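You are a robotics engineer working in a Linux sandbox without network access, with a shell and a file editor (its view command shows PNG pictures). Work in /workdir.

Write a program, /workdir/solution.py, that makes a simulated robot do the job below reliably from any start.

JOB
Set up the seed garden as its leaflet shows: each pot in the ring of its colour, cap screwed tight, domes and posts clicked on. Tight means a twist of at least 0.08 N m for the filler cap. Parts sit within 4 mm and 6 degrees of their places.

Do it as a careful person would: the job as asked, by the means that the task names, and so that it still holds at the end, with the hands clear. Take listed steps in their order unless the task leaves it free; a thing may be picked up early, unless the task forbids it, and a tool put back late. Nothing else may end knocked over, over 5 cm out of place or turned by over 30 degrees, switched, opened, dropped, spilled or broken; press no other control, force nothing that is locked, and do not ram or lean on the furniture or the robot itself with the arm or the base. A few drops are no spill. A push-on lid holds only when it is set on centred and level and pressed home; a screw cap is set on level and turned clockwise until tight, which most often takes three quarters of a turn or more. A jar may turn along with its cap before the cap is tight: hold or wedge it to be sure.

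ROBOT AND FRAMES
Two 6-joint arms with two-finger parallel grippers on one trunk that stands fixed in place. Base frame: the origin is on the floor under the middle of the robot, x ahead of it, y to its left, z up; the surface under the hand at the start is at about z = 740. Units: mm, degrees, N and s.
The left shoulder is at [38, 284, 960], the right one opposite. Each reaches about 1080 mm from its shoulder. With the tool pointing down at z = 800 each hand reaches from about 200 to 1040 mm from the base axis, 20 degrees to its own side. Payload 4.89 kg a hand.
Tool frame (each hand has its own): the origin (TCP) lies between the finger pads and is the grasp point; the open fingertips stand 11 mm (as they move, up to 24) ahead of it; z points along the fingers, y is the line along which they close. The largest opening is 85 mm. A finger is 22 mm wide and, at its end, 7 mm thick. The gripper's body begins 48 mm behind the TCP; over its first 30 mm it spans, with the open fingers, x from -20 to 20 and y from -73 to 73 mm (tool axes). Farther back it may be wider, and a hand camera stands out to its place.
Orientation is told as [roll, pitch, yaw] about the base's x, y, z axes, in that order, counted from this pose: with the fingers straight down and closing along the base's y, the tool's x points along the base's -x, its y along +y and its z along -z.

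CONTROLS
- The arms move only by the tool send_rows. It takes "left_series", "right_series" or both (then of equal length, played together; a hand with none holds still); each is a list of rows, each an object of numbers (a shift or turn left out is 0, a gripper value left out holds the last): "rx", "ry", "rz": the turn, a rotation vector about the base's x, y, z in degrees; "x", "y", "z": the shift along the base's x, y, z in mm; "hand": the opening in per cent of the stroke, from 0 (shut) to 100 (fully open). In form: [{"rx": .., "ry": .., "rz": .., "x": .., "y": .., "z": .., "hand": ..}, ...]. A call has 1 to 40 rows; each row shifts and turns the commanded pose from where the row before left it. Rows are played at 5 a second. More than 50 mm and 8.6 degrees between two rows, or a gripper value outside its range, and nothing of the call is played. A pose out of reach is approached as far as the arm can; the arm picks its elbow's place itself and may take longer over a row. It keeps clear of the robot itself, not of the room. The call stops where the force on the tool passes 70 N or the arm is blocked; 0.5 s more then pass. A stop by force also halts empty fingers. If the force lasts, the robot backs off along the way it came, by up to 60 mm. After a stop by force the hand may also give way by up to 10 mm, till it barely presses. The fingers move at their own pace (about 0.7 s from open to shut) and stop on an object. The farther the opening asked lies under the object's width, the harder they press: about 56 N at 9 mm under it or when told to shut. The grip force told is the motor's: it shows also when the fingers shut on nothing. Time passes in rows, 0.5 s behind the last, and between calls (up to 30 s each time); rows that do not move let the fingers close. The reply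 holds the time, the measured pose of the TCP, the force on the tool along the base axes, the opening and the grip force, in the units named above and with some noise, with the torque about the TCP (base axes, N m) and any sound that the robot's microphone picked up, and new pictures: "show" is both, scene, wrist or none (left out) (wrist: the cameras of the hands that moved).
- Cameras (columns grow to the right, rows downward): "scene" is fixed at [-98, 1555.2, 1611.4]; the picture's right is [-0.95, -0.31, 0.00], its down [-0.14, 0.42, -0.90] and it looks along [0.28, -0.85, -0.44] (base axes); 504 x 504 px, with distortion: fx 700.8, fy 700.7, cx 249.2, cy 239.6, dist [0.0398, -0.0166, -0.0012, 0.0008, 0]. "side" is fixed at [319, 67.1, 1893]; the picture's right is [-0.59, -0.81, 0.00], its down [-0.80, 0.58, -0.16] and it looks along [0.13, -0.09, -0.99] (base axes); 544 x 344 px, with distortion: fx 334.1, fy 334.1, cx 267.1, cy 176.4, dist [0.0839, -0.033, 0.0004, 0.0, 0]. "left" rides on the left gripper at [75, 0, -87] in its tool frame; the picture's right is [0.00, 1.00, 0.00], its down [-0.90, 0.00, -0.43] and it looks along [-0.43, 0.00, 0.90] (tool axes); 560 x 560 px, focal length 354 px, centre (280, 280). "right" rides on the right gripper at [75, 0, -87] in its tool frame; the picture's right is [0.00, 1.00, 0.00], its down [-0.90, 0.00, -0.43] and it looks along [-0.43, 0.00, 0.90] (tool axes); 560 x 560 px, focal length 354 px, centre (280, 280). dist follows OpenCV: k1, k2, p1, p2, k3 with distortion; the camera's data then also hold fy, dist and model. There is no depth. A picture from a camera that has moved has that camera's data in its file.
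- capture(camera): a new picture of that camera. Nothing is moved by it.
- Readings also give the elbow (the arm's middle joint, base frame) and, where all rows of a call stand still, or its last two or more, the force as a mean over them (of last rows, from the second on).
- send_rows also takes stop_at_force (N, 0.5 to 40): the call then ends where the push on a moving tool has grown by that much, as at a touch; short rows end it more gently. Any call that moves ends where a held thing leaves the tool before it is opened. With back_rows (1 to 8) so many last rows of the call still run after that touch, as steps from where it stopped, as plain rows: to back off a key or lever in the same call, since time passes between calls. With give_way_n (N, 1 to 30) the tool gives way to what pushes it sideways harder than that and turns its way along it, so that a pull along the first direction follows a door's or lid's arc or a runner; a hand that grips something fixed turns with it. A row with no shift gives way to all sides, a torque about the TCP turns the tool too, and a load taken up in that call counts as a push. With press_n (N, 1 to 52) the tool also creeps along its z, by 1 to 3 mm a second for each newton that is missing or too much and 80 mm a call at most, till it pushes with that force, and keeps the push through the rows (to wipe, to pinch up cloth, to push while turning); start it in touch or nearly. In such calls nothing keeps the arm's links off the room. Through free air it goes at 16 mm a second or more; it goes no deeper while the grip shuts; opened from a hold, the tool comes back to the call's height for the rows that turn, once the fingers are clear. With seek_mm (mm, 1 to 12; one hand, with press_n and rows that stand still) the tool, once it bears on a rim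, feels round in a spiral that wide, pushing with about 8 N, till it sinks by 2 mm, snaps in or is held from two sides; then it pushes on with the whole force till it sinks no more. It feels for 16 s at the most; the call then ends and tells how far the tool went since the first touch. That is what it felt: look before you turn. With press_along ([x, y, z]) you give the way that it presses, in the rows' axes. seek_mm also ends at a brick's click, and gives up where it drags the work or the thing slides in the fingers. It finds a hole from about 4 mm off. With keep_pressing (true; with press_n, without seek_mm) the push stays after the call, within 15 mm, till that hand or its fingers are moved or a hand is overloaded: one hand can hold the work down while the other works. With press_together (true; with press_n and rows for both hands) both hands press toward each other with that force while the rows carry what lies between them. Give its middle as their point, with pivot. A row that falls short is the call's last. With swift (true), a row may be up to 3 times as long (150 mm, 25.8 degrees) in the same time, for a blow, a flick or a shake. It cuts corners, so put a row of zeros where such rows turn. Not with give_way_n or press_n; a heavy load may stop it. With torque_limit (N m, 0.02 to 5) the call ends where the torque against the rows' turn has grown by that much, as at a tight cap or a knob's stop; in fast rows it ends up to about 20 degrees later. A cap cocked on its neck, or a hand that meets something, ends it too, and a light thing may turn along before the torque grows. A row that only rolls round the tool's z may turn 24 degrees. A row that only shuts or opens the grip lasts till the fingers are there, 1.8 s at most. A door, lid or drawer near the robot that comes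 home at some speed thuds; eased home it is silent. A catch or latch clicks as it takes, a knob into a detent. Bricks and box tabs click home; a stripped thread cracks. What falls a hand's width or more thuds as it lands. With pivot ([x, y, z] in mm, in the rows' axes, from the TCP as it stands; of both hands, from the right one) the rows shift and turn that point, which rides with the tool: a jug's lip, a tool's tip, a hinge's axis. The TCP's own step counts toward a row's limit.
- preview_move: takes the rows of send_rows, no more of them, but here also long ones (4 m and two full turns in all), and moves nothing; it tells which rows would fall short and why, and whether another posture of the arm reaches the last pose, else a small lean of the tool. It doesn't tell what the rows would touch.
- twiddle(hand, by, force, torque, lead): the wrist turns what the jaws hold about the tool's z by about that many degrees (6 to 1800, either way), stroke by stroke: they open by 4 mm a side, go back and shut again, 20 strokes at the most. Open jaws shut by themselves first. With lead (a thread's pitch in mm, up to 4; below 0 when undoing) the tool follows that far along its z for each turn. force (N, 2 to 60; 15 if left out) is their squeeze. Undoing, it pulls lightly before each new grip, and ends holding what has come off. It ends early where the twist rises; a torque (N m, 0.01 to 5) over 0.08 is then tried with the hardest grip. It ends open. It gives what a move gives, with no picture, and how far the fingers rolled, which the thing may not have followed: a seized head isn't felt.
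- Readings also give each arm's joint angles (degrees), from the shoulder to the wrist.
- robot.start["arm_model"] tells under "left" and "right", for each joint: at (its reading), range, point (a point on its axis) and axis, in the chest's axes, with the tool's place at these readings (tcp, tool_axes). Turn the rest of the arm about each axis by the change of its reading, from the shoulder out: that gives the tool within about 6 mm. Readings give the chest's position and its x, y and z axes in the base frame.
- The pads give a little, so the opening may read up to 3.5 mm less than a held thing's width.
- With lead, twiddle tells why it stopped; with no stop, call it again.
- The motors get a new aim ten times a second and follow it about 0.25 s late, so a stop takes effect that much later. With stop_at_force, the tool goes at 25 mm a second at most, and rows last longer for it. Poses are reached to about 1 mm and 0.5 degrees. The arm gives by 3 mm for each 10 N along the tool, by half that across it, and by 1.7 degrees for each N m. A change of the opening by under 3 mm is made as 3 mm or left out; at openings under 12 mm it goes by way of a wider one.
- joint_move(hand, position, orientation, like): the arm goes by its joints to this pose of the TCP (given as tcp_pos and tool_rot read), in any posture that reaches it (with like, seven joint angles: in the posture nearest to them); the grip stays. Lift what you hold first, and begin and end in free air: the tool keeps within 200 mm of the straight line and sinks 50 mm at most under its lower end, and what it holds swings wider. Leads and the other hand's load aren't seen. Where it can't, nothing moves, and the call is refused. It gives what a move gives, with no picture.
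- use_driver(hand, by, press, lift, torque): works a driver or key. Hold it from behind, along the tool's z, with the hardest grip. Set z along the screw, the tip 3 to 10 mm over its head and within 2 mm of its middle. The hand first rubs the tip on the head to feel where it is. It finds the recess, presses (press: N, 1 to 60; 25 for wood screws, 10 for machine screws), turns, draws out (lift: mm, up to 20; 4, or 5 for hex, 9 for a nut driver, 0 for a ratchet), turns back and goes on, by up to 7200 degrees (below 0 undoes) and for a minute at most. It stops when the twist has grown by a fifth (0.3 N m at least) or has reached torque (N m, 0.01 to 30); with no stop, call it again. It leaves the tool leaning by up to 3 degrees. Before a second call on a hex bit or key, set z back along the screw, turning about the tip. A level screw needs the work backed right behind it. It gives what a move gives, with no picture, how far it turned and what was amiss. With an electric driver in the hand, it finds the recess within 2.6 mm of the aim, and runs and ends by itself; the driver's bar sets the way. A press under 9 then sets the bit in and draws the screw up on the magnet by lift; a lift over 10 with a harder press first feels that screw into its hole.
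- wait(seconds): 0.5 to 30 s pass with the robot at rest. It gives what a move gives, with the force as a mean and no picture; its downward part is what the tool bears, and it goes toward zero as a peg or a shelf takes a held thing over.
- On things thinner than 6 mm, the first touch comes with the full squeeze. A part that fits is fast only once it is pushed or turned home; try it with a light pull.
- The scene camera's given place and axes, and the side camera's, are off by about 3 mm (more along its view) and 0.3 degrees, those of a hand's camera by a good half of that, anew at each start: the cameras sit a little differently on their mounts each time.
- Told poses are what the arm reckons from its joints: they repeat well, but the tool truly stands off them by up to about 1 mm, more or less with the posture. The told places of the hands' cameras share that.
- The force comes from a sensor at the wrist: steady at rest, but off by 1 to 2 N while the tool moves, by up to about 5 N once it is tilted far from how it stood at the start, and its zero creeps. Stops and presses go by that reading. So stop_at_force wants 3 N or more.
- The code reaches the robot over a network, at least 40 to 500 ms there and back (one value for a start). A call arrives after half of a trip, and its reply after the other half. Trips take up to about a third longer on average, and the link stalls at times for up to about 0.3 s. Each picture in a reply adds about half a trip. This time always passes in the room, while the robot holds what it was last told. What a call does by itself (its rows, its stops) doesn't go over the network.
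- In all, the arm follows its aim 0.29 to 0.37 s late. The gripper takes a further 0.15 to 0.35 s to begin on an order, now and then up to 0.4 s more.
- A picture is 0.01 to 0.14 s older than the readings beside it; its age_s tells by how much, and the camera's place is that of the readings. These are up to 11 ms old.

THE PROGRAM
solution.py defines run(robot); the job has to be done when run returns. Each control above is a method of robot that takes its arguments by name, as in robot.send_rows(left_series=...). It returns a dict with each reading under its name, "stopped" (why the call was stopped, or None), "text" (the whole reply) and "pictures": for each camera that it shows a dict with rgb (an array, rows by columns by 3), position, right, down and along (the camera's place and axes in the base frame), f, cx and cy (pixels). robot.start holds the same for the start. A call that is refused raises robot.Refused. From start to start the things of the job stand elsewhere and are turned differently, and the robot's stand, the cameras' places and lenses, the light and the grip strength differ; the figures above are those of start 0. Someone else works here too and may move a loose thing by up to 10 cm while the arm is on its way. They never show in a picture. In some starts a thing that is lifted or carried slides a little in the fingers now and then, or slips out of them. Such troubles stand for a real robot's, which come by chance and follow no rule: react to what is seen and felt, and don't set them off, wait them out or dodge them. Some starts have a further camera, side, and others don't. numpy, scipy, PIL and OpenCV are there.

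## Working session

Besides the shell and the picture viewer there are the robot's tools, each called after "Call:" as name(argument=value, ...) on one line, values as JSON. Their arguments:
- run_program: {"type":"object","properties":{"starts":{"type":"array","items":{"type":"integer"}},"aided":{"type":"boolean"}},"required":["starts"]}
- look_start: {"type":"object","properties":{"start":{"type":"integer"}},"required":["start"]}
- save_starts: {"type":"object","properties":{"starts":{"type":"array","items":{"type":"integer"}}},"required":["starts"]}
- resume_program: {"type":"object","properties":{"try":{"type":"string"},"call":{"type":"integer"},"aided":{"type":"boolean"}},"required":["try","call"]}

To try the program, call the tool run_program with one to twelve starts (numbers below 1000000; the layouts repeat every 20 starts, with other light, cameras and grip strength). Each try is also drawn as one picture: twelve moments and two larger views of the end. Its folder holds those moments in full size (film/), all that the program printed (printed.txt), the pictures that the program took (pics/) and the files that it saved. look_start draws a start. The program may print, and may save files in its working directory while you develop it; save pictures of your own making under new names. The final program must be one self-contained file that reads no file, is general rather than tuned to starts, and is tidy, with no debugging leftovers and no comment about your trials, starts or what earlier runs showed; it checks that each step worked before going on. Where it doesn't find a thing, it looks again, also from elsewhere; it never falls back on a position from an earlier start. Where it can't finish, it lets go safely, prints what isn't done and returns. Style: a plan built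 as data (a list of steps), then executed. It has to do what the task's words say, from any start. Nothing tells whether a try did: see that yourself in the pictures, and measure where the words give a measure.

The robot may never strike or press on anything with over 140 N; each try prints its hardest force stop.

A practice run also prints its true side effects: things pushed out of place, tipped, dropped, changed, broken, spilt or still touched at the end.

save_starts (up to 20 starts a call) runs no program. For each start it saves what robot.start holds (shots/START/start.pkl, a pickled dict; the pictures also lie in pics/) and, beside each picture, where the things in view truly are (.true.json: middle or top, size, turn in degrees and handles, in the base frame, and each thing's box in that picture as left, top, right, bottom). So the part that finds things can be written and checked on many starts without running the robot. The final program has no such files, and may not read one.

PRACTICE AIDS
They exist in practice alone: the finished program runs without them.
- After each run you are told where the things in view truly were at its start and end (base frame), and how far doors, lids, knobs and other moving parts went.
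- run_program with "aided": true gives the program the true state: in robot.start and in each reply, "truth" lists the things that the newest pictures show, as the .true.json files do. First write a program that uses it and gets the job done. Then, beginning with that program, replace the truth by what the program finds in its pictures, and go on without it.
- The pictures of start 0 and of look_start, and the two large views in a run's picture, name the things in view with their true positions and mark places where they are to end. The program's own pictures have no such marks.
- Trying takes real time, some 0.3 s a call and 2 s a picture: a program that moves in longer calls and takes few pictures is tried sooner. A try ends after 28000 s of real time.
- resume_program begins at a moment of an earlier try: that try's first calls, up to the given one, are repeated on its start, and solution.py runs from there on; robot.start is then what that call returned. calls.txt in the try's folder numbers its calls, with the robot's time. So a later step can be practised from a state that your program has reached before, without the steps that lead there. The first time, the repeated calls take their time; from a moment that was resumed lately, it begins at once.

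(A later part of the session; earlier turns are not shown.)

```bash
cd /workdir && cat src/p3_bench.py
```

```text
# ---------------------------------------------------------------------------- the kit

@dataclass
class Grip:
    width: float    # between the pads
    point: tuple    # the TCP in the part's frame, with the hand coming from above
    roll: int = 0   # a quarter turn has the pads on the part's two ends


def across(*places):
    """Grips across a round part, each given by its width and its height."""
    return [Grip(width, (0, 0, z)) for width, z in places]


def by_ends(shape):
    return [Grip(shape.height, (0, 0, shape.height / 2 + PADS), roll) for roll in (90, -90)]


@dataclass(eq=False)
class Kind:
    """How parts of one shape are told and held."""
    shape: Shape
    sure: float                 # the least score at which a find is believed
    grips: list = ()            # the first is for setting it in, the others for getting it into the open
    squeeze: float = 12         # how far under a grip's width the jaws are driven
    twins: tuple = tuple(range(0, 360, 15))   # the turns that leave the part as it was
    peek: tuple = (190, 0, 0)   # to see past it: the camera's distance, its further yaw, and how far it looks aside
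    held: Shape = None          # how it looks in the fingers and in its seat, where that differs
    seated: Shape = None
    racked: bool = False
    soft: bool = False


KIT = {
    "tank": Kind(TANK, 0.56, twins=(0,)),
    "deck": Kind(DECK, 0.65, [Grip(12, (*HANDLE, 37))], twins=(0,), peek=(300, 90, 60)),
    "lamp bar": Kind(BAR, 0.8, [Grip(40, (x, 0, 24.5)) for x in (-34, 130, -130, 160, -160)],
                     twins=(0, 180), peek=(190, 0, 65)),
    "float": Kind(FLOAT, 0.55, across((10, 72), (10, 50), (26, 21)) + by_ends(FLOAT)),
    "cap": Kind(CAP, 0.6, across((34, 26)) + by_ends(CAP)),
    **{f"post {number}": Kind(POST, 0.52, across((15, 110), (15, 85), (15, 55))) for number in (1, 2)},
    **{f"sponge {number}": Kind(SPONGE, 0.66, across((24.8, 73), (22.5, 50), (20, 30)) + by_ends(SPONGE), 4.5,
                                held=HELD_SPONGE, racked=True, soft=True) for number in (1, 2, 3, 4)},
    **{f"dome {number}": Kind(DOME, 0.66, across((41.2, 26.5)) + by_ends(DOME), 4.5) for number in (1, 2, 3, 4)},
    **{f"{colour} pot": Kind(POTS[colour], 0.5, across((41.4, 66.5), (33, 36)) + by_ends(SEATED_POT), 5,
                             held=BARE_POTS[colour], seated=SEATED_POT, racked=True) for colour in RING_COLOURS}}


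class Part(Thing):
    def __init__(self, name, kind, pose, fitted=False):
        super().__init__(kind.shape, pose)
        self.name, self.kind = name, kind
        self.fitted = fitted    # it belongs to the garden and goes where that goes
        self.lost = False       # it has left the fingers and not been seen since
        self.home = pose        # where it stood at first
        self.seat = None        # where it belongs, as last measured
        self.width = None       # of the grip by which it was last taken
        self.awkward = False    # that hold is good only for getting it into the open
        self.missed = []        # the holds that have come to nothing since it tumbled


# ---------------------------------------------------------------------------- the workbench

MAT_HEIGHT = 750
MOST_TILT = 62    # of the hand, as it takes or puts down a part
LEANS = (0, 12, 24, 36, 48, 60, 90, 102, 78, 114, 130, 180, 155)   # of the hand to the part


def holds(part, grip, lean, lift=0):
    """The hand's poses for that grip and lean, raised by lift or till they clear what the part rests on."""
    hand = np.concatenate([solid.points() for solid in gripper(grip.width)])
    for twin, angle in product(part.kind.twins, {lean, -lean}):
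        hold = swung(turn(z=twin) @ shift(*grip.point) @ DOWN, angle, grip.roll)
        hold = above(hold, 0 if part.shape.round else 0.14 * lean)
        tool = part.pose @ hold
        rise = max(part.points[:, 2].min() + 1.5 - carry(tool, hand)[:, 2].min(), lift)
        lets_it_stand = tilt_of(hold @ DOWN) > MOST_TILT or carry(hold, hand)[:, 2].min() > -7
        if tilt_of(tool @ DOWN) < MOST_TILT and lets_it_stand and (not rise or rise < 12 and abs(tool[2, 1]) < 0.2):
            yield above(tool, rise)


class Bench:
    """The two arms, and what is known of the things on the table."""

    def __init__(self, robot):
        self.robot = robot
        self.arms = {side: Arm(robot, side) for side in ("left", "right")}
        self.working = None
        self.parts, self.racks, self.level = {}, [], MAT_HEIGHT

    def others(self, *parts):
        return [part for part in self.parts.values() if part not in parts] + self.racks

    @property
    def garden(self):
        """The part by which the place of all that is built together is best seen."""
        return self.parts["deck" if self.parts["deck"].fitted else "tank"]

    # ---- getting about

    def arm_for(self, place):
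        border = self.parts["tank"].pose[1, 3] - 110 if self.parts else -200
        return self.arms["left" if place[1] > border else "right"]

    def take_arm(self, place):
        """The arm on the side of that place, with the other one out of its way."""
        arm = self.arm_for(place)
        if arm is not self.working:
            self.park(self.arms["right" if arm.side == "left" else "left"])
            self.working = arm
        return arm

    def park(self, arm):
        self.travel(arm, moved_to(pointing(0), [400, 520 * arm.outward, self.level + 330]))

    def safe_height(self, arm, start, goal):
        """The TCP's height at which hand and load pass over all that stands near the way."""
        way = np.linspace(origin(start), origin(goal), 20)[:, :2]
        hang, reach = 25, 130
        if arm.load:
            offsets = np.concatenate([carry(pose @ arm.in_hand, arm.load.shape.points) - origin(pose)
                                      for pose in (start, goal)])
            hang, reach = max(hang, -offsets[:, 2].min()), max(reach, 40 + np.hypot(*offsets[:, :2].T).max())
        tops = [other.points[:, 2].max() for other in self.others(arm.load)
                if np.hypot(*(way - origin(other.pose)[:2]).T).min() < reach + other.shape.radius]
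        if len(self.parts) < len(KIT):
            tops.append(self.level + POST.height)
        return max(tops + [self.level + 60]) + hang + 18

    def travel(self, arm, goal, **options):
        """Up, across and down."""
        start = arm.aim
        height = max(self.safe_height(arm, start, goal), min(start[2, 3], goal[2, 3]))
        clear = at_height(goal, max(goal[2, 3], self.safe_height(arm, goal, goal)))
        arm.move(*[at_height(pose, height) for pose in (start, clear) if pose[2, 3] < height - 1], clear, **options)
        if clear[2, 3] > goal[2, 3]:
            arm.sink(goal)

    def look_at(self, arm, target, distance, yaw=0.0, pitch=0.0, aside=0.0, opening=None):
        """A picture of the target: from farther off if things are in the way, at a slant if it is out of reach."""
        for lean in sorted(range(-40, 41, 5), key=abs):
            poses = (arm.viewpoint(target, farther, yaw, pitch, aside, lean) for farther in count(distance, 5))
            pose = next(pose for pose in poses if pose[2, 3] >= self.safe_height(arm, pose, pose))
            if arm.reaches(above(pose, 15)):
                self.travel(arm, pose, opening=opening)
                break
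        return arm.look()

    def room(self, tool, opening, part):
        """The gap, as far as it matters, between the hand at that pose and all but the part."""
        points = [carry(self.parts["tank"].pose, LEAFLET), *(other.points for other in self.others(part))]
        local = carry(inverse(tool), np.concatenate(points))
        local = local[(np.hypot(*local[:, :2].T) < 125) & (local[:, 2] < fingertips(opening) - 1)]
        return min(solid.gap(local).min(initial=14) for solid in gripper(opening))

    def roomiest(self, arm, tools, opening, part, yaw, least=-np.inf):
        """The pose with most room among those that the arm reaches, the nearer to yaw the better; or None."""
        rooms, yaws = np.array([self.room(tool, opening, part) for tool in tools]), np.array([*map(yaw_of, tools)])
        for index in np.argsort(0.01 * abs(yaws - yaw) + 100 * (abs(yaws) > YAW_LIMIT) - rooms):
            if rooms[index] >= least and arm.reaches(above(tools[index], 70), above(tools[index], -8)):
                return tools[index]
        return None

    # ---- finding

    def survey(self):
        """Finds the tank, and round about it the rest of the kit."""
        self.parts, self.racks = {}, []
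        for x, y, pitch in [(520, 100, 8), (700, 100, -5), (520, -150, 8), (520, 350, 8), (350, 100, 8)]:
            target = np.array([x, y, self.level])
            if not self.parts:
                self.collect(["tank"], self.look_at(self.take_arm(target), target, 460, 0, pitch), target, 250)
        if not self.parts:
            raise Mishap("the tank is nowhere to be seen")
        tank = self.parts["tank"]
        self.level = tank.pose[2, 3]
        for x, y in [(-55, 270), (-55, 0), (-55, -300), (-160, 300), (20, 330), (-55, 450), (-55, 150),
                     (-190, 0), (-55, -150), (-160, -300), (20, -300), (-55, -450)]:
            missing = [name for name in KIT if name not in self.parts]
            if missing:
                target = origin(tank.pose) + [x, y, 0]
                self.collect(missing, self.look_at(self.take_arm(target), target, 410, 0, 8), target, 170)
        if len(self.parts) < len(KIT):
            raise Mishap("nowhere to be seen: " + ", ".join(name for name in KIT if name not in self.parts))
        for number, peg in enumerate(PEGS, 1):
            name = f"lug {number}"
            self.parts[name] = Part(name, Kind(LUG, 0.4), tank.pose @ shift(*peg), fitted=True)
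        for part in self.parts.values():
            if part.kind.racked:
                self.racks.append(Thing(RACK, moved_to(tank.pose, origin(part.pose))))

    def collect(self, names, view, centre, half):
        """Notes which of these parts the picture shows."""
        finds = {}
        for name in names:
            kind = KIT[name]
            if kind.shape.name not in finds:
                finds[kind.shape.name] = self.candidates(kind, view, centre, half, self.others())
            if finds[kind.shape.name]:
                self.parts[name] = Part(name, kind, finds[kind.shape.name].pop(0).pose, fitted=name == "tank")

    def candidates(self, kind, view, centre, half, others):
        """The believable finds of a kind that stand clear of other things, the best first."""
        turns = (0,) if kind.shape.round else np.arange(0, 360 / len(kind.twins), 5)
        finds = []
        for found in search(kind.shape, view, centre, half, others, turns):
            if found.score >= kind.sure and stands_clear(kind.shape, found.pose, others + finds, 4):
                finds.append(found)
        return finds

    def calibrate(self, arm):
        """Learns how the camera sits on the hand, from the deck seen from several sides."""
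        deck = self.parts["deck"]
        middle, others = carry(deck.pose, [0, -10, 10]), self.others(deck)
        views = [self.look_at(arm, middle, distance, yaw, pitch) for distance, yaw, pitch in
                 [(200, 90, 0), (320, 90, -18), (260, 0, 18), (300, -90, -20), (200, -90, 0)]]
        before = replace(arm.rig)
        found = fit_rig(DECK, fit(DECK, deck.pose, views[-1:], LEVEL_SLACK, others, reaches=(10, 8, 6, 4)).pose,
                        views, others)
        if found.score < 0.7:
            arm.rig.mount, arm.rig.skew = before.mount, before.skew
            self.hunt(arm, deck)
            raise Mishap("the pictures of the deck don't agree")
        if any(other.calibrated for other in self.arms.values()):
            arm.rig.lift = deck.pose[2, 3] - found.pose[2, 3]
        else:
            self.level = found.pose[2, 3]
            for thing in self.others():
                thing.pose = at_height(thing.pose, self.level)
        self.settle(deck, at_height(found.pose, deck.pose[2, 3]))
        arm.aim, arm.calibrated = arm.tool, True

    def settle(self, part, pose):
        """Notes the part's pose; with the garden goes all that is fitted to it."""
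        if part is self.garden:
            change = pose @ inverse(part.pose)
            for other in self.parts.values():
                if other.fitted and other is not part:
                    other.pose = change @ other.pose
        part.pose, part.lost = pose, False

    def measure(self, part, views, pose, rise=0.0):
        """The best fit of the part within a few millimetres of that pose; it or its ends may stand higher by rise."""
        others, slack = self.others(part), (3, 3, rise, *((0, 0, 0) if part.shape.round else (rise / 2, rise / 2, 2)))
        shifts = square(4, 1)
        likeliest = shifts[rough_scores(part.shape, pose, shifts, views[0], 1).argmax()]
        return max((fit(part.shape, guess, views, slack, others)
                    for guess in (pose, shift(*likeliest) @ pose)), key=lambda found: found.score)

    def follow(self, part, views, sure, rise=0.0):
        """Measures the part at its known place; tells whether it is there."""
        found = self.measure(part, views, part.pose, rise)
        there = min(rate(part.shape, found.pose, [view], self.others(part)) for view in views) >= sure
        if there:
            self.settle(part, found.pose)
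        return there

    def hunt(self, arm, part):
        """Looks for a part that isn't where it was; one that slipped may have fallen some way back."""
        back = (origin(part.home) - origin(part.pose))[:2] * part.lost
        last = origin(part.pose)[:2] + min(length(back), 70) * unit(back)
        for offset in [(0, 0), (-130, 0), (0, 170), (0, -170), (90, 0)]:
            finder = self.find_round if part.kind.shape.round else self.find_flat
            for found in finder(arm, part, np.r_[last + offset, self.level]):
                part.shape = part.kind.shape
                self.settle(part, found.pose)
                return
        raise Mishap(f"the {part.name} is nowhere to be seen")

    def find_flat(self, arm, part, centre):
        """Yields finds of a level part: at its old height in the garden, else on the mat or the table."""
        view = self.look_at(arm, centre, 340, 0, 5)
        for height in [part.pose[2, 3]] if part.fitted else (self.level, self.level - 10):
            for found in self.candidates(part.kind, view, np.r_[centre[:2], height], 160, self.others(part)):
                yield replace(found, pose=at_height(found.pose, height))

    def find_round(self, arm, part, centre):
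        """Yields finds of a part that may have tumbled; what isn't plain from afar is looked at from near by."""
        shape, tried = part.kind.shape, []

        def finds(target, distance, half):
            views = [self.look_at(arm, target, distance, yaw, pitch, opening=STROKE)
                     for yaw, pitch in ((0, 5), (90, -15), (-90, -15))]
            return locate(shape, views, target, half, self.level, self.others(part))

        for found in finds(centre + [0, 0, 25], 380, 140):
            middle = carry(found.pose, [0, 0, shape.height / 2])
            if found.score < 0.42 or len(tried) == 3 or any(length(middle - other) < 25 for other in tried):
                continue
            tried.append(middle)
            if found.score < 0.85 or tilt_of(found.pose) > 1 or shape.mouth:
                found = next(iter(finds(middle, 220, 24)), None)
            if found and found.score > 0.5:
                on_mat = tilt_of(found.pose) < 1 and abs(found.pose[2, 3] - self.level) < 4
                yield replace(found, pose=at_height(found.pose, self.level)) if on_mat else found

    def check_neighbours(self, arm, part, view):
        """Makes sure that the loose parts round about still stand where they were seen."""
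        for other in list(self.parts.values()):
            if other is part or other.fitted or other.lost or length(origin(other.pose) - origin(part.pose)) > 170:
                continue
            in_sight = len(visible_outline(other.shape, other.pose, view, self.others(other))[0])
            whole = len(other.shape.outline(carry(inverse(other.pose), origin(view.pose)))[0])
            if in_sight > 0.7 * whole and self.measure(other, [view], other.pose).score < 0.55 * other.kind.sure:
                self.hunt(arm, other)
                raise Mishap(f"the {other.name} has been moved")

    # ---- handling

    def fetch(self, part):
        """Takes hold of the part wherever it is; gives the arm that has it."""
        if part.lost:
            self.hunt(self.working, part)
        arm = self.take_arm(origin(part.pose))
        if not arm.calibrated:
            self.calibrate(arm)
        self.take_hold(arm, part)
        return arm

    def choose_hold(self, arm, part):
        """The plainest hold for which there is room: the hand's pose in the part's frame, and the jaws' opening."""
        grips = part.kind.grips
        for least, grip, lean, lift, play in product((3, 0), grips, LEANS, (0, 6), (20, 10)):
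            if (grip, lean, lift) in part.missed or play > 10 and (lean or lift) or grip.roll and lean:
                continue
            tool = self.roomiest(arm, list(holds(part, grip, lean, lift)), grip.width + play, part, 0, least)
            if tool is not None:
                part.width = grip.width
                part.awkward = grip is not grips[0] or part.shape.round and (part.lost or lift > 0 or lean > 24)
                part.missed += [(grip, lean, lift)] * part.lost
                return inverse(part.pose) @ tool, grip.width + play
        if part.lost or part.pose[2, 3] < self.level + 4:
            self.nudge(arm, part)
        raise Mishap(f"there was no room to take hold of the {part.name}")

    def take_hold(self, arm, part):
        """Closes the fingers on the part; one that stands upright is measured from afar and near by on the way."""
        part.lost = tumbled = tilt_of(part.pose) > 10
        (hold, opening), views = self.choose_hold(arm, part), []

        def keep_track():
            views.append(arm.look())
            if not (tumbled or any(self.follow(part, views, 0.8 * part.kind.sure, rise) for rise in (0, 3))):
                self.hunt(arm, part)
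                raise Mishap(f"the {part.name} has been moved")
            return part.pose @ hold

        tool = part.pose @ hold
        far, near = max(self.safe_height(arm, tool, tool), tool[2, 3] + 120), part.points[:, 2].max() + 42
        self.travel(arm, at_height(tool, far), opening=opening)
        tool = keep_track()
        self.check_neighbours(arm, part, views[0])
        arm.move(at_height(tool, far))
        arm.sink(at_height(tool, near))
        tool = keep_track()
        arm.sink(at_height(tool, near - 6), tool, within=7 if tumbled else 3)
        self.close_on(arm, part)

    def close_on(self, arm, part):
        kind, opening = part.kind, arm.opening
        arm.set_opening(part.width - kind.squeeze)
        if not arm.grips(part):
            arm.set_opening(opening)
            raise Mishap(f"the fingers did not close on the {part.name}")
        if kind.shape.round:
            part.pose = part.pose @ turn(z=heading(inverse(part.pose) @ arm.tool @ turn(z=90)) - 90)
        flat = (arm.opening + 0.5) / part.width if kind.soft else 1.0
        part.shape = replace(kind.held or kind.shape, flat=flat, tint=None)
        arm.load, arm.in_hand, arm.clicked = part, inverse(arm.tool) @ part.pose, False

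    def open_spots(self, part):
        """Yields places on the mat that lie far from all else, within the bounds of where the kit stood."""
        tank = self.parts["tank"].pose
        homes = carry(inverse(tank), [origin(other.home) for other in self.parts.values()])[:, :2]
        spots = np.array(list(product(*map(np.arange, homes.min(axis=0), homes.max(axis=0) + 1, (20, 20)), [0])))
        spots = carry(tank, spots[Box((-140, 140), (-60, 60), (-1, 1)).gap(spots) > 0])
        gaps, _ = KDTree(np.concatenate([other.points[:, :2] for other in self.others(part)])).query(spots[:, :2])
        merits = np.minimum(gaps, 90) - 0.03 * np.linalg.norm(spots - origin(part.pose), axis=1)
        for _ in range(8):
            best = spots[merits.argmax()]
            merits[np.linalg.norm(spots - best, axis=1) < 70] = -np.inf
            yield best

    def put_aside(self, arm, part):
        """Puts the load down in the open, as nearly upright as this hold allows, and so that a better one is free."""
        kind = part.kind
        for tilt in (0, kind.shape.resting_tilt, 180):
            attitude = min((turn(y=tilt) @ turn(z=twin) for twin in kind.twins),
                           key=lambda pose: tilt_of(pose @ inverse(arm.in_hand) @ DOWN))
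            if tilt_of(attitude @ inverse(arm.in_hand) @ DOWN) < MOST_TILT:
                break
        for spot, angle in product(self.open_spots(part), (90, -90, 180, 45, -45, 135, -135, 0)):
            points = carry(turn(z=angle) @ attitude, kind.shape.points)
            pose = shift(*spot - [*points.mean(axis=0)[:2], points[:, 2].min()]) @ turn(z=angle) @ attitude
            part.pose, now = pose, pose @ inverse(arm.in_hand)
            then = holds(part, kind.grips[0], {0: 0, 180: 130}.get(tilt, 48))
            if all(self.roomiest(taker, list(tools), kind.grips[0].width + 10, part, 0, 4) is not None
                   for taker, tools in ((arm, [now]), (self.arm_for(spot), then))):
                self.travel(arm, above(now, 25))
                self.measure_load(arm, arm.look())
                arm.feel(above(pose @ inverse(arm.in_hand), -12), force=3)
                self.release(arm)
                part.home, part.missed = pose, []
                return
        part.pose = arm.tool @ arm.in_hand
        self.release(arm)
        raise Mishap(f"there is no open place for the {part.name}")

    def drag_home(self, arm, part):
        """Drags the load back over the mat toward where it lay at first."""
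        way = (origin(part.home) - origin(part.pose))[:2]
        arm.feel(above(arm.aim, 2), shift(*way, 2) @ arm.aim, force=12, pace=5)
        self.release(arm)

    def nudge(self, arm, part):
        """Drags a hemmed-in part a little way toward more room, under the shut fingertips."""
        crowd = KDTree(np.concatenate([other.points for other in self.others(part)]))
        way = max((carry(turn(z=angle), [40, 0, 0]) for angle in range(0, 360, 15)),
                  key=lambda way: sum(crowd.query(part.points + share * way)[0].min() for share in (0.3, 0.6, 1)))
        self.fingertips_on(arm, part)
        arm.press(4)
        arm.press(4, shift(*way) @ arm.aim)
        arm.move(above(arm.tool, 50), pace=10)
        part.pose, part.lost, part.missed = shift(*way) @ part.pose, True, []

    def fingertips_on(self, arm, part):
        """Lowers the shut fingers over the part's middle; tells whether they felt its top."""
        top = np.r_[carry(part.pose, [0, 0, part.shape.height / 2])[:2], part.points[:, 2].max() + fingertips(0)]
        tools = [moved_to(pointing(yaw), top) for yaw in [yaw_of(arm.tool), *range(-135, 136, 15)]]
        tool = self.roomiest(arm, tools, 0, part, yaw_of(arm.tool))
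        if tool is None:
            raise Mishap(f"the {part.name} is out of reach")
        self.travel(arm, above(tool, 23), opening=0, within=1.5)
        return arm.feel(above(tool, -5)) > 1

    def measure_load(self, arm, view):
        """Measures how the load sits in the fingers, where it may have slid or swung."""
        part, tool = arm.load, arm.tool
        shifts = np.array([(x, 0, z) for x in (-1, 0, 1) for z in range(-4, 25)]) @ tool[:3, :3].T
        seeds = []
        for swing in range(-24, 25, 3):
            pose = swung(tool, swing) @ arm.in_hand
            scores = rough_scores(part.shape, pose, shifts, view, 1)
            seeds.append((scores.max() + (swing == 0), shift(*shifts[scores.argmax()]) @ pose))
        slack = (0.8, 0.8, 3, 0.3, 1, 0 if part.shape.round else 0.5)
        finds = [fit(part.shape, pose, [view], slack, frame=tool @ shift(z=PADS))
                 for pose in [part.pose] + [pose for _, pose in sorted(seeds, key=lambda seed: -seed[0])[:3]]]
        found = max(finds, key=lambda thing: thing.score - 0.08 * (thing is not finds[0])
                    - min(0.03 * length(turn_between(part.pose, thing.pose)), 0.2))
        if found.score > (0.3 if found is finds[0] else 0.45):
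            arm.in_hand, part.pose = inverse(tool) @ found.pose, found.pose

    def release(self, arm):
        """Opens the fingers and lifts them clear of the part."""
        part, arm.load = arm.load, None
        part.lost = True
        arm.set_opening(part.width + 10)
        arm.move(at_height(arm.aim, part.points[:, 2].max() + 36), pace=20)

    def clear_away(self):
        """Stands what is still in the fingers back where it was taken from, and parks the arms."""
        for arm in self.arms.values():
            if arm.load:
                home = arm.load.home @ inverse(arm.in_hand)
                self.travel(arm, above(home, 30))
                arm.feel(above(home, -3))
                self.release(arm)
            self.park(arm)
```

```bash
cd /workdir && cat src/p2_arm.py
```

```text
# ---------------------------------------------------------------------------- arms

DOWN = turn(y=180)
STILL = [{"x": 0.0}]
STROKE = 85.3
PADS = 12    # their middle lies so far ahead of the TCP
YAW_LIMIT = 136


class Mishap(Exception):
    """Something went otherwise than planned, so that the step has to be taken up afresh."""


def pointing(yaw, pitch=0.0):
    return turn(z=yaw) @ turn(y=pitch) @ DOWN


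def yaw_of(tool):
    """The tool's turn about the vertical, apart from its lean."""
    *_, z, w = Rotation.from_matrix((tool @ DOWN)[:3, :3]).as_quat()
    return float((np.degrees(2 * np.arctan2(z, w)) + 180) % 360 - 180)


def swung(tool, angle, roll=0):
    """The pose rolled about the middle of the hand's pads, and swung round the line between them."""
    return tool @ shift(z=PADS) @ turn(x=roll) @ turn(y=angle) @ shift(z=-PADS)


def above(pose, height):
    return shift(z=height) @ pose


def at_height(pose, z):
    return above(pose, z - pose[2, 3])


def jaws(opening):
    return {} if opening is None else {"hand": float(np.clip(100 * opening / STROKE, 0, 100))}


class Arm:
    """One arm: its readings, the pose that it was last told, its camera and what it holds."""

    def __init__(self, robot, side):
        self.robot, self.side = robot, side
        self.outward = 1 if side == "left" else -1
        self.rig, self.calibrated = Rig(np.eye(4)), False
        self.load, self.in_hand = None, None  # the part in the fingers and its pose in the tool frame
        self.clicked = False
        self.note(robot.start)
        self.aim = self.tool
        picture = robot.start["pictures"][side]
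        axes = Rotation.from_matrix(np.array([picture["right"], picture["down"], picture["along"]]).T)
        self.rig.mount = inverse(self.tool) @ shift(*picture["position"]) @ turn(*axes.as_rotvec(degrees=True))

    @property
    def tool(self):
        return self.rig.tool(self.reading)

    def note(self, reply):
        side = self.side
        attitude = Rotation.from_euler("xyz", reply[f"{side}_tool_rot"], degrees=True).as_rotvec(degrees=True)
        self.reading = shift(*reply[f"{side}_tcp_pos"]) @ turn(*attitude) @ DOWN
        self.opening, self.grip_force = reply[f"{side}_grip_width"], reply[f"{side}_grasp_force"]
        self.clicked |= any(line.startswith("heard") and ("snap" in line or "click" in line)
                            for line in reply["text"].splitlines())
        if self.load:
            self.load.pose = self.tool @ self.in_hand
        return reply

    def grips(self, part):
        return self.grip_force > 1.2 and abs(self.opening - part.width + 2) < 5

    def play(self, rows, **options):
        """Plays the rows; tells why they were stopped, or None."""
        for first in range(0, len(rows), 40):
            reply = self.note(self.robot.send_rows(**{f"{self.side}_series": rows[first:first + 40]}, **options))
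            if reply["stopped"] or "press_n" in options:
                self.aim = self.tool
            if self.load and not self.grips(self.load):
                part, self.load = self.load, None
                part.lost = True
                raise Mishap(f"the {part.name} slipped out of the fingers")
            if reply["stopped"]:
                return reply["stopped"]
        return None

    def rows_to(self, goal, pace, arc=8):
        """Rows of at most pace mm and arc degrees straight to the goal, turning the way that the wrist allows."""
        swing = yaw_of(goal) - yaw_of(self.aim)
        if abs(swing) > 150:
            halfway = moved_to(turn(z=swing / 2) @ self.aim, (origin(self.aim) + origin(goal)) / 2)
            return self.rows_to(halfway, pace, arc) + self.rows_to(goal, pace, arc)
        way, spin = origin(goal) - origin(self.aim), turn_between(self.aim, goal)
        steps = int(max(length(way) / pace, length(spin) / arc)) + 1
        self.aim = goal
        return steps * [dict(zip(("x", "y", "z", "rx", "ry", "rz"), (np.r_[way, spin] / steps).tolist()))]

    def reaches(self, *goals):
        aim = self.aim
        rows, self.aim = [row for goal in goals for row in self.rows_to(goal, 200, 45)], aim
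        return "fall short" not in self.robot.preview_move(**{f"{self.side}_series": rows})["text"]

    def move(self, *goals, pace=45, opening=None, within=3.0):
        """Goes through free air by way of the goals; the jaws take the opening after the first of them."""
        for _ in range(3):
            legs = [self.rows_to(goal, min(pace, 30) if self.load else pace) + 2 * STILL for goal in goals]
            legs[0][-1] = STILL[0] | jaws(opening)
            stopped = self.play(sum(legs, []))
            if stopped and "left the tool" not in stopped:
                raise Mishap(f"the {self.side} arm was {stopped}")
            if stopped:
                continue
            way, spin = origin(self.tool) - origin(self.aim), turn_between(self.aim, self.tool)
            miss = max(length(way), 1.5 * length(spin))
            share = 1 if miss > 1.3 else 0.4   # small misses are mostly the motors' steps
            self.aim = moved_to(turn(*share * spin) @ self.aim, origin(self.aim) + share * way)
            if miss < within:
                return
            goals = goals[-1:]
        if length(origin(self.tool) - origin(goals[-1])) > 3:
            raise Mishap(f"the {self.side} arm fell short of its goal")

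    def feel(self, *goals, force=5, pace=2):
        """Goes slowly by way of the goals till it touches something; tells how much of the way is left."""
        self.play([row for goal in goals for row in self.rows_to(goal, pace) + STILL], stop_at_force=force)
        return length(origin(goals[-1]) - origin(self.tool))

    def sink(self, *goals, within=3):
        """Goes down among things, ready to stop at a touch."""
        if self.feel(*goals, force=6, pace=5) > within:
            self.move(above(self.tool, 15), pace=10)
            raise Mishap(f"the {self.side} hand met something on its way down")

    def press(self, force, *goals, **options):
        """Pushes down with that force, for a moment or on the way through the goals."""
        rows = [row for goal in goals for row in self.rows_to(goal, 4)] or 7 * STILL
        return self.play(rows, press_n=force, press_along=[0, 0, -1], **options)

    def twist(self):
        """The torque about the vertical that the hand bears."""
        return np.mean([self.robot.wait(seconds=0.5)[f"{self.side}_wrist_torque"][2] for _ in range(3)])

    def set_opening(self, opening):
        if self.play([jaws(opening)] + 2 * STILL):
            self.play(4 * STILL)
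            if abs(self.opening - opening) > 3:
                self.play([jaws(opening)] + 2 * STILL)

    def look(self):
        picture = self.robot.capture(camera=self.side)["pictures"][self.side]
        if self.rig.white is None:
            self.rig.white = white_of(picture["rgb"])
        return View(picture, self.rig, self.reading, self.opening)

    def viewpoint(self, target, distance, yaw, pitch, aside, lean):
        """The pose from which the camera has the target at that distance, in the clear part of its picture.

        The hand leans back toward its shoulder by lean."""
        axis = unit(np.cross(target - [40, 285 * self.outward, 0], [0, 0, 1]))
        attitude, ahead = turn(*lean * axis) @ pointing(yaw, pitch), [-0.18 * distance, aside, distance]
        return moved_to(attitude, target - carry(attitude, origin(self.rig.mount) + ahead))
```

```bash
cd /workdir && sed -n 1,400p src/p1_vision.py
```

```text
"""Sets up the seed garden as its leaflet shows.

Each part is found with a hand's camera by fitting its drawn shape to the edges in the
picture.  It is measured again in the fingers just over its place, set in by feel, and
checked in a new picture before the next step of PLAN begins.
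Lengths are in mm, angles in degrees; a pose is a 4 x 4 matrix.
"""
from dataclasses import dataclass, field, replace
from functools import cache, cached_property
from itertools import count, product

import cv2
import numpy as np
from scipy.spatial import KDTree
from scipy.spatial.transform import Rotation


# ---------------------------------------------------------------------------- poses

def shift(x=0.0, y=0.0, z=0.0):
    pose = np.eye(4)
    pose[:3, 3] = x, y, z
    return pose


def turn(x=0.0, y=0.0, z=0.0):
    """The turn by a rotation vector."""
    pose = np.eye(4)
    pose[:3, :3] = Rotation.from_rotvec([x, y, z], degrees=True).as_matrix()
    return pose


def inverse(pose):
    return np.linalg.inv(pose)


def carry(pose, points):
    return np.asarray(points, float) @ pose[:3, :3].T + pose[:3, 3]


def origin(pose):
    return pose[:3, 3].copy()


def moved_to(pose, point):
    return shift(*(point - origin(pose))) @ pose


def heading(pose):
    return float(np.degrees(np.arctan2(pose[1, 0], pose[0, 0])))


def tilt_of(pose):
    return float(np.degrees(np.arccos(np.clip(pose[2, 2], -1, 1))))


def turn_between(first, second):
    """The rotation vector, in base axes, that takes the first pose's axes to the second's."""
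    return Rotation.from_matrix(second[:3, :3] @ first[:3, :3].T).as_rotvec(degrees=True)


def length(vector):
    return float(np.linalg.norm(vector))


def unit(vectors):
    return vectors / np.maximum(np.linalg.norm(vectors, axis=-1, keepdims=True), 1e-9)


def spread(first, last):
    return np.linspace(first, last, int(abs(last - first) / 8) + 2)


# ---------------------------------------------------------------------------- shapes
# An edge yields sample points with their tangents and the way out of the surface that it
# bounds.  Its cue tells that surface from its surroundings: a colour, "light", "dark" or "any".

@dataclass
class Rim:
    """A level circle; half is +1 for the arc that faces the eye, -1 for the far one."""
    z: float
    radius: float
    cue: str
    half: int = 0
    centre: tuple = (0, 0)

    def sample(self, eye):
        angle = np.linspace(0, 2 * np.pi, int(np.clip(2.2 * self.radius, 12, 40)), endpoint=False)
        out = np.c_[np.cos(angle), np.sin(angle), 0 * angle]
        points = np.array([*self.centre, self.z]) + self.radius * out
        facing = np.sum(unit(eye - points) * out, axis=1)
        keep = facing * self.half >= (0.08 if self.half > 0 else 0)
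        return points[keep], np.cross([0, 0, 1], out)[keep], out[keep]


@dataclass
class Flank:
    """The two outlines of a cone from radius r0 at z0 to radius r1 at z1."""
    z0: float
    r0: float
    z1: float
    r1: float
    cue: str
    centre: tuple = (0, 0)

    def sample(self, eye):
        to_eye = eye[:2] - self.centre
        slope = (self.r1 - self.r0) / (self.z1 - self.z0)
        cosine = (self.r0 + slope * (eye[2] - self.z0)) / max(length(to_eye), 1e-6)
        if abs(cosine) > 0.9:
            return np.zeros((3, 0, 3))
        z = np.linspace(self.z0, self.z1, int(np.clip((self.z1 - self.z0) / 3, 3, 24)))
        angle = np.arctan2(to_eye[1], to_eye[0]) + np.repeat([1, -1], len(z)) * np.arccos(cosine)
        out = np.c_[np.cos(angle), np.sin(angle), 0 * angle]
        z = np.tile(z, 2)[:, None]
        points = np.array([*self.centre, 0]) + (self.r0 + slope * (z - self.z0)) * out + z * [0, 0, 1]
        return points, slope * out + [0, 0, 1], out


@dataclass
class Frame:
    """The straight sides of a level rectangle, without its round corners."""
    z: float
    half_x: float
    half_y: float
    corner: float
    cue: str
    centre: tuple = (0, 0)
    sides: int = 4    # with 2, only its ends along x

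    def sample(self, eye):
        points, outs = [], []
        for out in np.array([[1, 0, 0], [-1, 0, 0], [0, 1, 0], [0, -1, 0]])[:self.sides]:
            reach, span = (self.half_x, self.half_y) if out[0] else (self.half_y, self.half_x)
            along = np.linspace(-1, 1, int(np.clip(span / 4, 5, 26)))[:, None] * (span - self.corner)
            points.append(np.array([*self.centre, self.z]) + reach * out + along * np.cross([0, 0, 1], out))
            outs.append(np.tile(out, (len(along), 1)))
        outs = np.concatenate(outs).astype(float)
        return np.concatenate(points), np.cross([0, 0, 1], outs), outs


@dataclass
class Cone:
    z0: float
    r0: float
    z1: float
    r1: float
    centre: tuple = (0, 0)
    cue: str = None

    def gap(self, points):
        """How far the points lie outside; below zero inside."""
        z = points[..., 2]
        radius = np.interp(z, [self.z0, self.z1], [self.r0, self.r1])
        aside = np.linalg.norm(points[..., :2] - self.centre, axis=-1) - radius
        return np.maximum(aside, np.maximum(self.z0 - z, z - self.z1))

    def points(self):
        z, angle = np.meshgrid(spread(self.z0, self.z1), np.radians(np.arange(0, 360, 15)))
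        radius = np.interp(z, [self.z0, self.z1], [self.r0, self.r1])
        return np.stack([radius * np.cos(angle), radius * np.sin(angle), z], -1).reshape(-1, 3) + [*self.centre, 0]


@dataclass(eq=False)
class Contour:
    """One cone's share in the silhouette of a stack of them, from whichever side it is seen."""
    cone: Cone
    stack: list
    cue: str

    def sample(self, eye):
        x, y, z = eye - [0, 0, (self.cone.z0 + self.cone.z1) / 2]
        axes = turn(z=np.degrees(np.arctan2(y, x)))[:3, :3].T
        return [part @ axes for part in self.seen_from(3 * round(np.degrees(np.arctan2(np.hypot(x, y), z)) / 3))]

    @cache
    def seen_from(self, angle):
        cone = self.cone
        eye = carry(turn(y=angle), [0, 0, 400]) + [0, 0, (cone.z0 + cone.z1) / 2]
        parts = [Flank(cone.z0, cone.r0, cone.z1, cone.r1, self.cue).sample(eye)]
        for z, radius, face in ((cone.z0, cone.r0, -1), (cone.z1, cone.r1, 1)):
            points, tangents, outs = Rim(z, radius, self.cue).sample(eye)
            parts.append((points, tangents, 0.3 * outs + [0, 0, face]))
        points, tangents, outs = map(np.concatenate, zip(*parts))
        rays = (points + 0.4 * outs)[:, None] + np.arange(-60, 61, 2)[:, None] * unit(eye - points)[:, None]
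        grazing = np.min([other.gap(rays) for other in self.stack], axis=(0, 2)) > 0
        return points[grazing], tangents[grazing], outs[grazing]


@dataclass
class Box:
    x: tuple
    y: tuple
    z: tuple

    def gap(self, points):
        return np.max([abs(points[..., axis] - (first + last) / 2) - abs(last - first) / 2
                       for axis, (first, last) in enumerate((self.x, self.y, self.z))], axis=0)

    def points(self):
        return np.stack(np.meshgrid(spread(*self.x), spread(*self.y), spread(*self.z)), -1).reshape(-1, 3)


@dataclass
class Shape:
    """Edges to look for and solids that hide or hinder, with the origin under the middle."""
    name: str
    height: float
    radius: float
    edges: list
    solids: list
    round: bool = True
    flat: float = 1.0    # the share of its width along y that a grip leaves it
    tint: str = None     # the colour by which it is told from others of its shape
    mouth: tuple = ()    # the edges of its open end, where its outline doesn't tell that from the other

    @cached_property
    def points(self):
        return np.concatenate([solid.points() for solid in self.solids])

    @cached_property
    def crown(self):
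        """Points just inside its upper end, where its colour shows from any side."""
        return self.points[self.points[:, 2] > 0.7 * self.height] * [0.85, 0.85, 1]

    @cached_property
    def resting_tilt(self):
        """The tilt at which it lies on its side."""
        heights = {tilt: carry(turn(y=tilt), self.points)[:, 2] for tilt in range(70, 111)}
        return min(heights, key=lambda tilt: heights[tilt].mean() - heights[tilt].min())

    @cached_property
    def toppled(self):
        """The shape as it is looked for when it lies or leans."""
        return replace(self, edges=[Contour(cone, self.solids, cue)
                                    for cone in self.solids for cue in (cone.cue or self.tint or "light", "any")])

    def outline(self, eye):
        parts = [edge.sample(eye) for edge in self.edges]
        cues = np.repeat([edge.cue for edge in self.edges], [len(part[0]) for part in parts])
        return (*(np.concatenate([part[i] for part in parts]) * [1, self.flat, 1] for i in range(3)), cues)


RING_COLOURS = ("green", "purple", "yellow", "orange")
RINGS = dict(zip(RING_COLOURS, [(-99, -20), (-33, -20), (33, -20), (99, -20)]))
SLEEVE, NECK, HANDLE = (-66, 34), (66, 34), (0, 31)
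PEGS = [(157, -20), (-157, -20)]

TANK = Shape("tank", 75, 175, [
    Frame(74.5, 139.6, 59.7, 16, "light"), Frame(74.5, 136.6, 56.7, 14, "dark"),
    Frame(74.5, 139.6, 59.7, 16, "sage"), Frame(2, 140, 60, 16, "sage"),
    Rim(33.3, 17.3, "light", 0, SLEEVE), Rim(33.3, 13.9, "dark", 0, SLEEVE),
    *[Frame(29, 14.5, 14.7, 4, "light", (np.sign(x) * 156.5, y)) for x, y in PEGS],
    *[Frame(29, 14.5, 14.7, 4, "sage", (np.sign(x) * 156.5, y)) for x, y in PEGS]],
    [*[Box((-140, 140), (side * 57, side * 60), (0, 75)) for side in (1, -1)],
     *[Box((side * 137, side * 140), (-60, 60), (0, 75)) for side in (1, -1)],
     Cone(0, 17.3, 22, 17.3, SLEEVE)], round=False)

LUG = Shape("lug", 43, 21, [
    Frame(29.3, 14.7, 14.7, 4, "sage"), Frame(29.3, 14.7, 14.7, 4, "light"),
    *2 * [Rim(42.3, 3.7, "any"), Rim(29.5, 4, "any", 1)]],
    [Box((-14.7, 14.7), (-14.7, 14.7), (0, 29)), Cone(29, 3.7, 42, 3.7)])

RACK = Shape("rack", 22, 42, [], [Box((-19, 19), (-38, 38), (0, 22))])
LEAFLET = carry(shift(y=162) @ turn(x=-20), Box((-300, 300), (0, 0), (0, 220)).points())   # in the tank's frame

DECK = Shape("deck", 10.5, 155, [
    *[Rim(10.5, 25.4, colour, 0, ring) for colour, ring in RINGS.items()],
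    Frame(10.4, 143.1, 63.1, 18, "light"), Rim(10.5, 7.4, "dark", 0, SLEEVE), Rim(21.5, 10.2, "dark", 0, NECK)],
    [Box((-143, 143), (-63, 63), (7.5, 10.5)), Box((-136, 136), (-56, 56), (0, 7.5)),
     Box((-28, 28), (25, 37), (10.5, 31)), Cone(10.5, 14, 21.5, 14, NECK)], round=False)

BAR = Shape("lamp bar", 14, 172, [
    Frame(14, 120.1, 10, 2, "sage"), Frame(13.9, 171.1, 20, 10, "light"),
    *8 * [Frame(14, 120.1, 10, 2, "dark", sides=2)], *[Rim(14, 4.8, "dark", 0, (x, 0)) for x, _ in PEGS]],
    [Box((-171, 171), (-20, 20), (0, 14))], round=False)

FLOAT = Shape("float", 79, 13, [
    Rim(77.3, 5, "red", -1), Flank(69, 5, 76, 5, "red"), Rim(68, 5, "red", 1), Flank(24, 5, 65, 5, "any"),
    Rim(18.5, 13.1, "light"), Flank(3, 13.1, 16, 13.1, "any"), Rim(1, 13.1, "any", 1)],
    [Cone(0, 13, 18.5, 13), Cone(18.5, 5, 68, 5), Cone(68, 5, 79, 5, cue="red")])

CAP = Shape("cap", 15.5, 17, [
    Rim(14.8, 16.9, "sage", -1), Rim(14.8, 16.9, "light", 1), Rim(0, 16.8, "any", 1)],
    [Cone(0, 17, 15, 17, cue="sage")])

SEATED_POT = Shape("pot", 59.3, 21, [
    *2 * [Rim(58.7, 13.9, "dark")], Rim(59.3, 17.2, "light", 1), Rim(53.3, 20.7, "light", 1)],
    [Cone(0, 12.2, 41, 16), Cone(41, 20.8, 53.3, 20.8), Cone(53.3, 17.2, 59.3, 17.2)])
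POTS = {colour: replace(SEATED_POT, name=colour + " pot", tint=colour, edges=[
    Rim(58.3, 13.3, "dark"), Rim(59.3, 17.2, "light", 1), Rim(53.3, 20.7, "light", 1), Rim(59.3, 17.2, colour, -1),
    Rim(53.3, 20.8, colour, -1), Flank(42, 20.8, 52, 20.8, colour)]) for colour in RING_COLOURS}
BARE_POTS = {colour: replace(pot, edges=[*pot.edges, Flank(3, 12.5, 40, 15.9, colour), Rim(0.3, 12.1, colour, 1)])
             for colour, pot in POTS.items()}

SPONGE = Shape("sponge", 65.5, 12.5, [
    Rim(65.2, 12.4, "any", -1), Rim(65.2, 12.4, "light", 1), *2 * [Rim(65.4, 2.8, "dark")],
    Flank(26, 10, 63, 12.3, "any")],
    [Cone(0, 8.4, 65.2, 12.4)], tint="brown")
HELD_SPONGE = replace(SPONGE, edges=[
    Rim(65.2, 12.4, "dark", -1), Flank(3, 8.6, 52, 11.6, "any"), Rim(0.5, 8.1, "any", 1)])

DOME = Shape("dome", 31, 20.6, [
    Rim(26, 20, "any", -1), Flank(2, 20.6, 24, 20.5, "any"), Rim(0.5, 20.7, "any", 1)],
    [Cone(0, 20.5, 26, 20.3, cue="any"), Cone(26, 20, 30, 8, cue="any")], tint="blue", mouth=(Rim(0, 17.5, "dark"),))

POST = Shape("post", 156, 7.5, [
    Rim(154.4, 3.9, "dark", -1), Flank(142, 3.9, 153, 3.9, "dark"), Rim(140, 3.9, "dark", 1),
    Rim(140, 7.2, "light"), Flank(12, 7.45, 137, 7.45, "any"), Rim(0, 7.45, "any", 1)],
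    [Cone(0, 7.5, 140, 7.5), Cone(140, 3.9, 155, 3.9, cue="dark")])


def fingertips(opening):
    """How far the fingertips stand ahead of the TCP."""
    return 24.0 - 13.0 * (max(opening - 10, 0) / 75) ** 2


def gripper(opening):
    """The hand's solids in the tool frame."""
    tip, half = fingertips(opening), opening / 2
    solids = [Box((-20, 20), (-40, 40), (-80, -48)), Cone(-300, 52, -70, 40), Cone(-300, 28, -64, 24, (72, 0))]
    for side in (1, -1):
        solids += [Box((-11, 11), (side * half, side * (half + 7)), (tip - 38, tip)),
                   Box((-8, 8), (side * half, side * (half + 13)), (tip - 38, tip - 6)),
                   Box((-18, 18), (side * (half + 1), side * (half + 20)), (-60, tip - 38)),
                   Box((-14, 14), (side * half, side * (half / 2 + 52)), (-80, tip - 38))]
    return solids


@dataclass(eq=False)
class Thing:
    shape: Shape
    pose: np.ndarray
    score: float = 0.0

    def gap(self, points):
        local = carry(inverse(self.pose), points) / [1, self.shape.flat, 1]
        return np.min([solid.gap(local) for solid in self.shape.solids], axis=0)

    @property
    def points(self):
        return carry(self.pose, self.shape.points)


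# ---------------------------------------------------------------------------- pictures
# Colour: hue, its tolerance, its drift in glare, least and most saturation, least and most value.
COLOURS = {
    "sage": (143, 24, 0, 0.08, 0.42, 0.12, 2), "red": (1, 9, 0, 0.42, 2, 0.2, 2),
    "green": (119, 16, 2, 0.22, 2, 0.05, 2), "purple": (266, 18, 0, 0.22, 2, 0.05, 2),
    "yellow": (48, 12, 19, 0.36, 2, 0.12, 2), "orange": (19, 11, 2, 0.45, 2, 0.12, 2),
    "brown": (23, 8, 0, 0.25, 0.75, 0.05, 0.85), "blue": (203, 18, 0, 0.07, 0.5, 0.15, 2)}


def white_of(rgb):
    """The camera's colour cast, from the picture's light and nearly grey parts."""
    pixels = rgb[::4, ::4].reshape(-1, 3).astype(float)
    top = pixels.max(axis=1)
    pixels = pixels[(top < 245) & (top > 90) & (np.ptp(pixels, axis=1) < 0.22 * top)]
    if len(pixels) < 200:
        return np.ones(3)
    pixels = pixels[pixels.sum(axis=1) >= np.median(pixels.sum(axis=1))]
    return np.median(pixels / pixels.mean(axis=1, keepdims=True), axis=0)


def read(image, pixels):
    """The image's values at the pixels, interpolated."""
    form = pixels.shape[:-1] + image.shape[2:]
    if not pixels.size:
        return np.zeros(form)
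    grid = np.clip(np.nan_to_num(pixels), -1, 9999).astype(np.float32).reshape(len(pixels), -1, 2)
    return cv2.remap(image, grid, None, cv2.INTER_LINEAR, borderMode=cv2.BORDER_REPLICATE).reshape(form)


@dataclass(eq=False)
class Rig:
    """What is learnt about one arm and its camera."""
    mount: np.ndarray                                             # the camera in the tool frame
    skew: np.ndarray = field(default_factory=lambda: np.eye(4))   # the hand's lean that its readings don't tell
    lift: float = 0.0                                             # makes its heights agree with the other arm's
    white: np.ndarray = None                                      # the camera's colour cast

    def tool(self, reading):
        return moved_to(self.skew @ reading, origin(reading) + [0, 0, self.lift])


class View:
    """A picture of a hand's camera, with the hand's pose and opening at that time."""

    def __init__(self, picture, rig, reading, opening):
        self.rig, self.reading, self.opening = rig, reading, opening
        self.focal, self.middle = picture["f"], np.array([picture["cx"], picture["cy"]]) - 0.5
        balanced = np.minimum(picture["rgb"] * (rig.white.max() / rig.white / 255), 1)
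        self.rgb = cv2.GaussianBlur(balanced.astype(np.float32), (0, 0), 0.7)
        self.maps = {}

    @property
    def pose(self):
        return self.rig.tool(self.reading) @ self.rig.mount

    def project(self, points):
```

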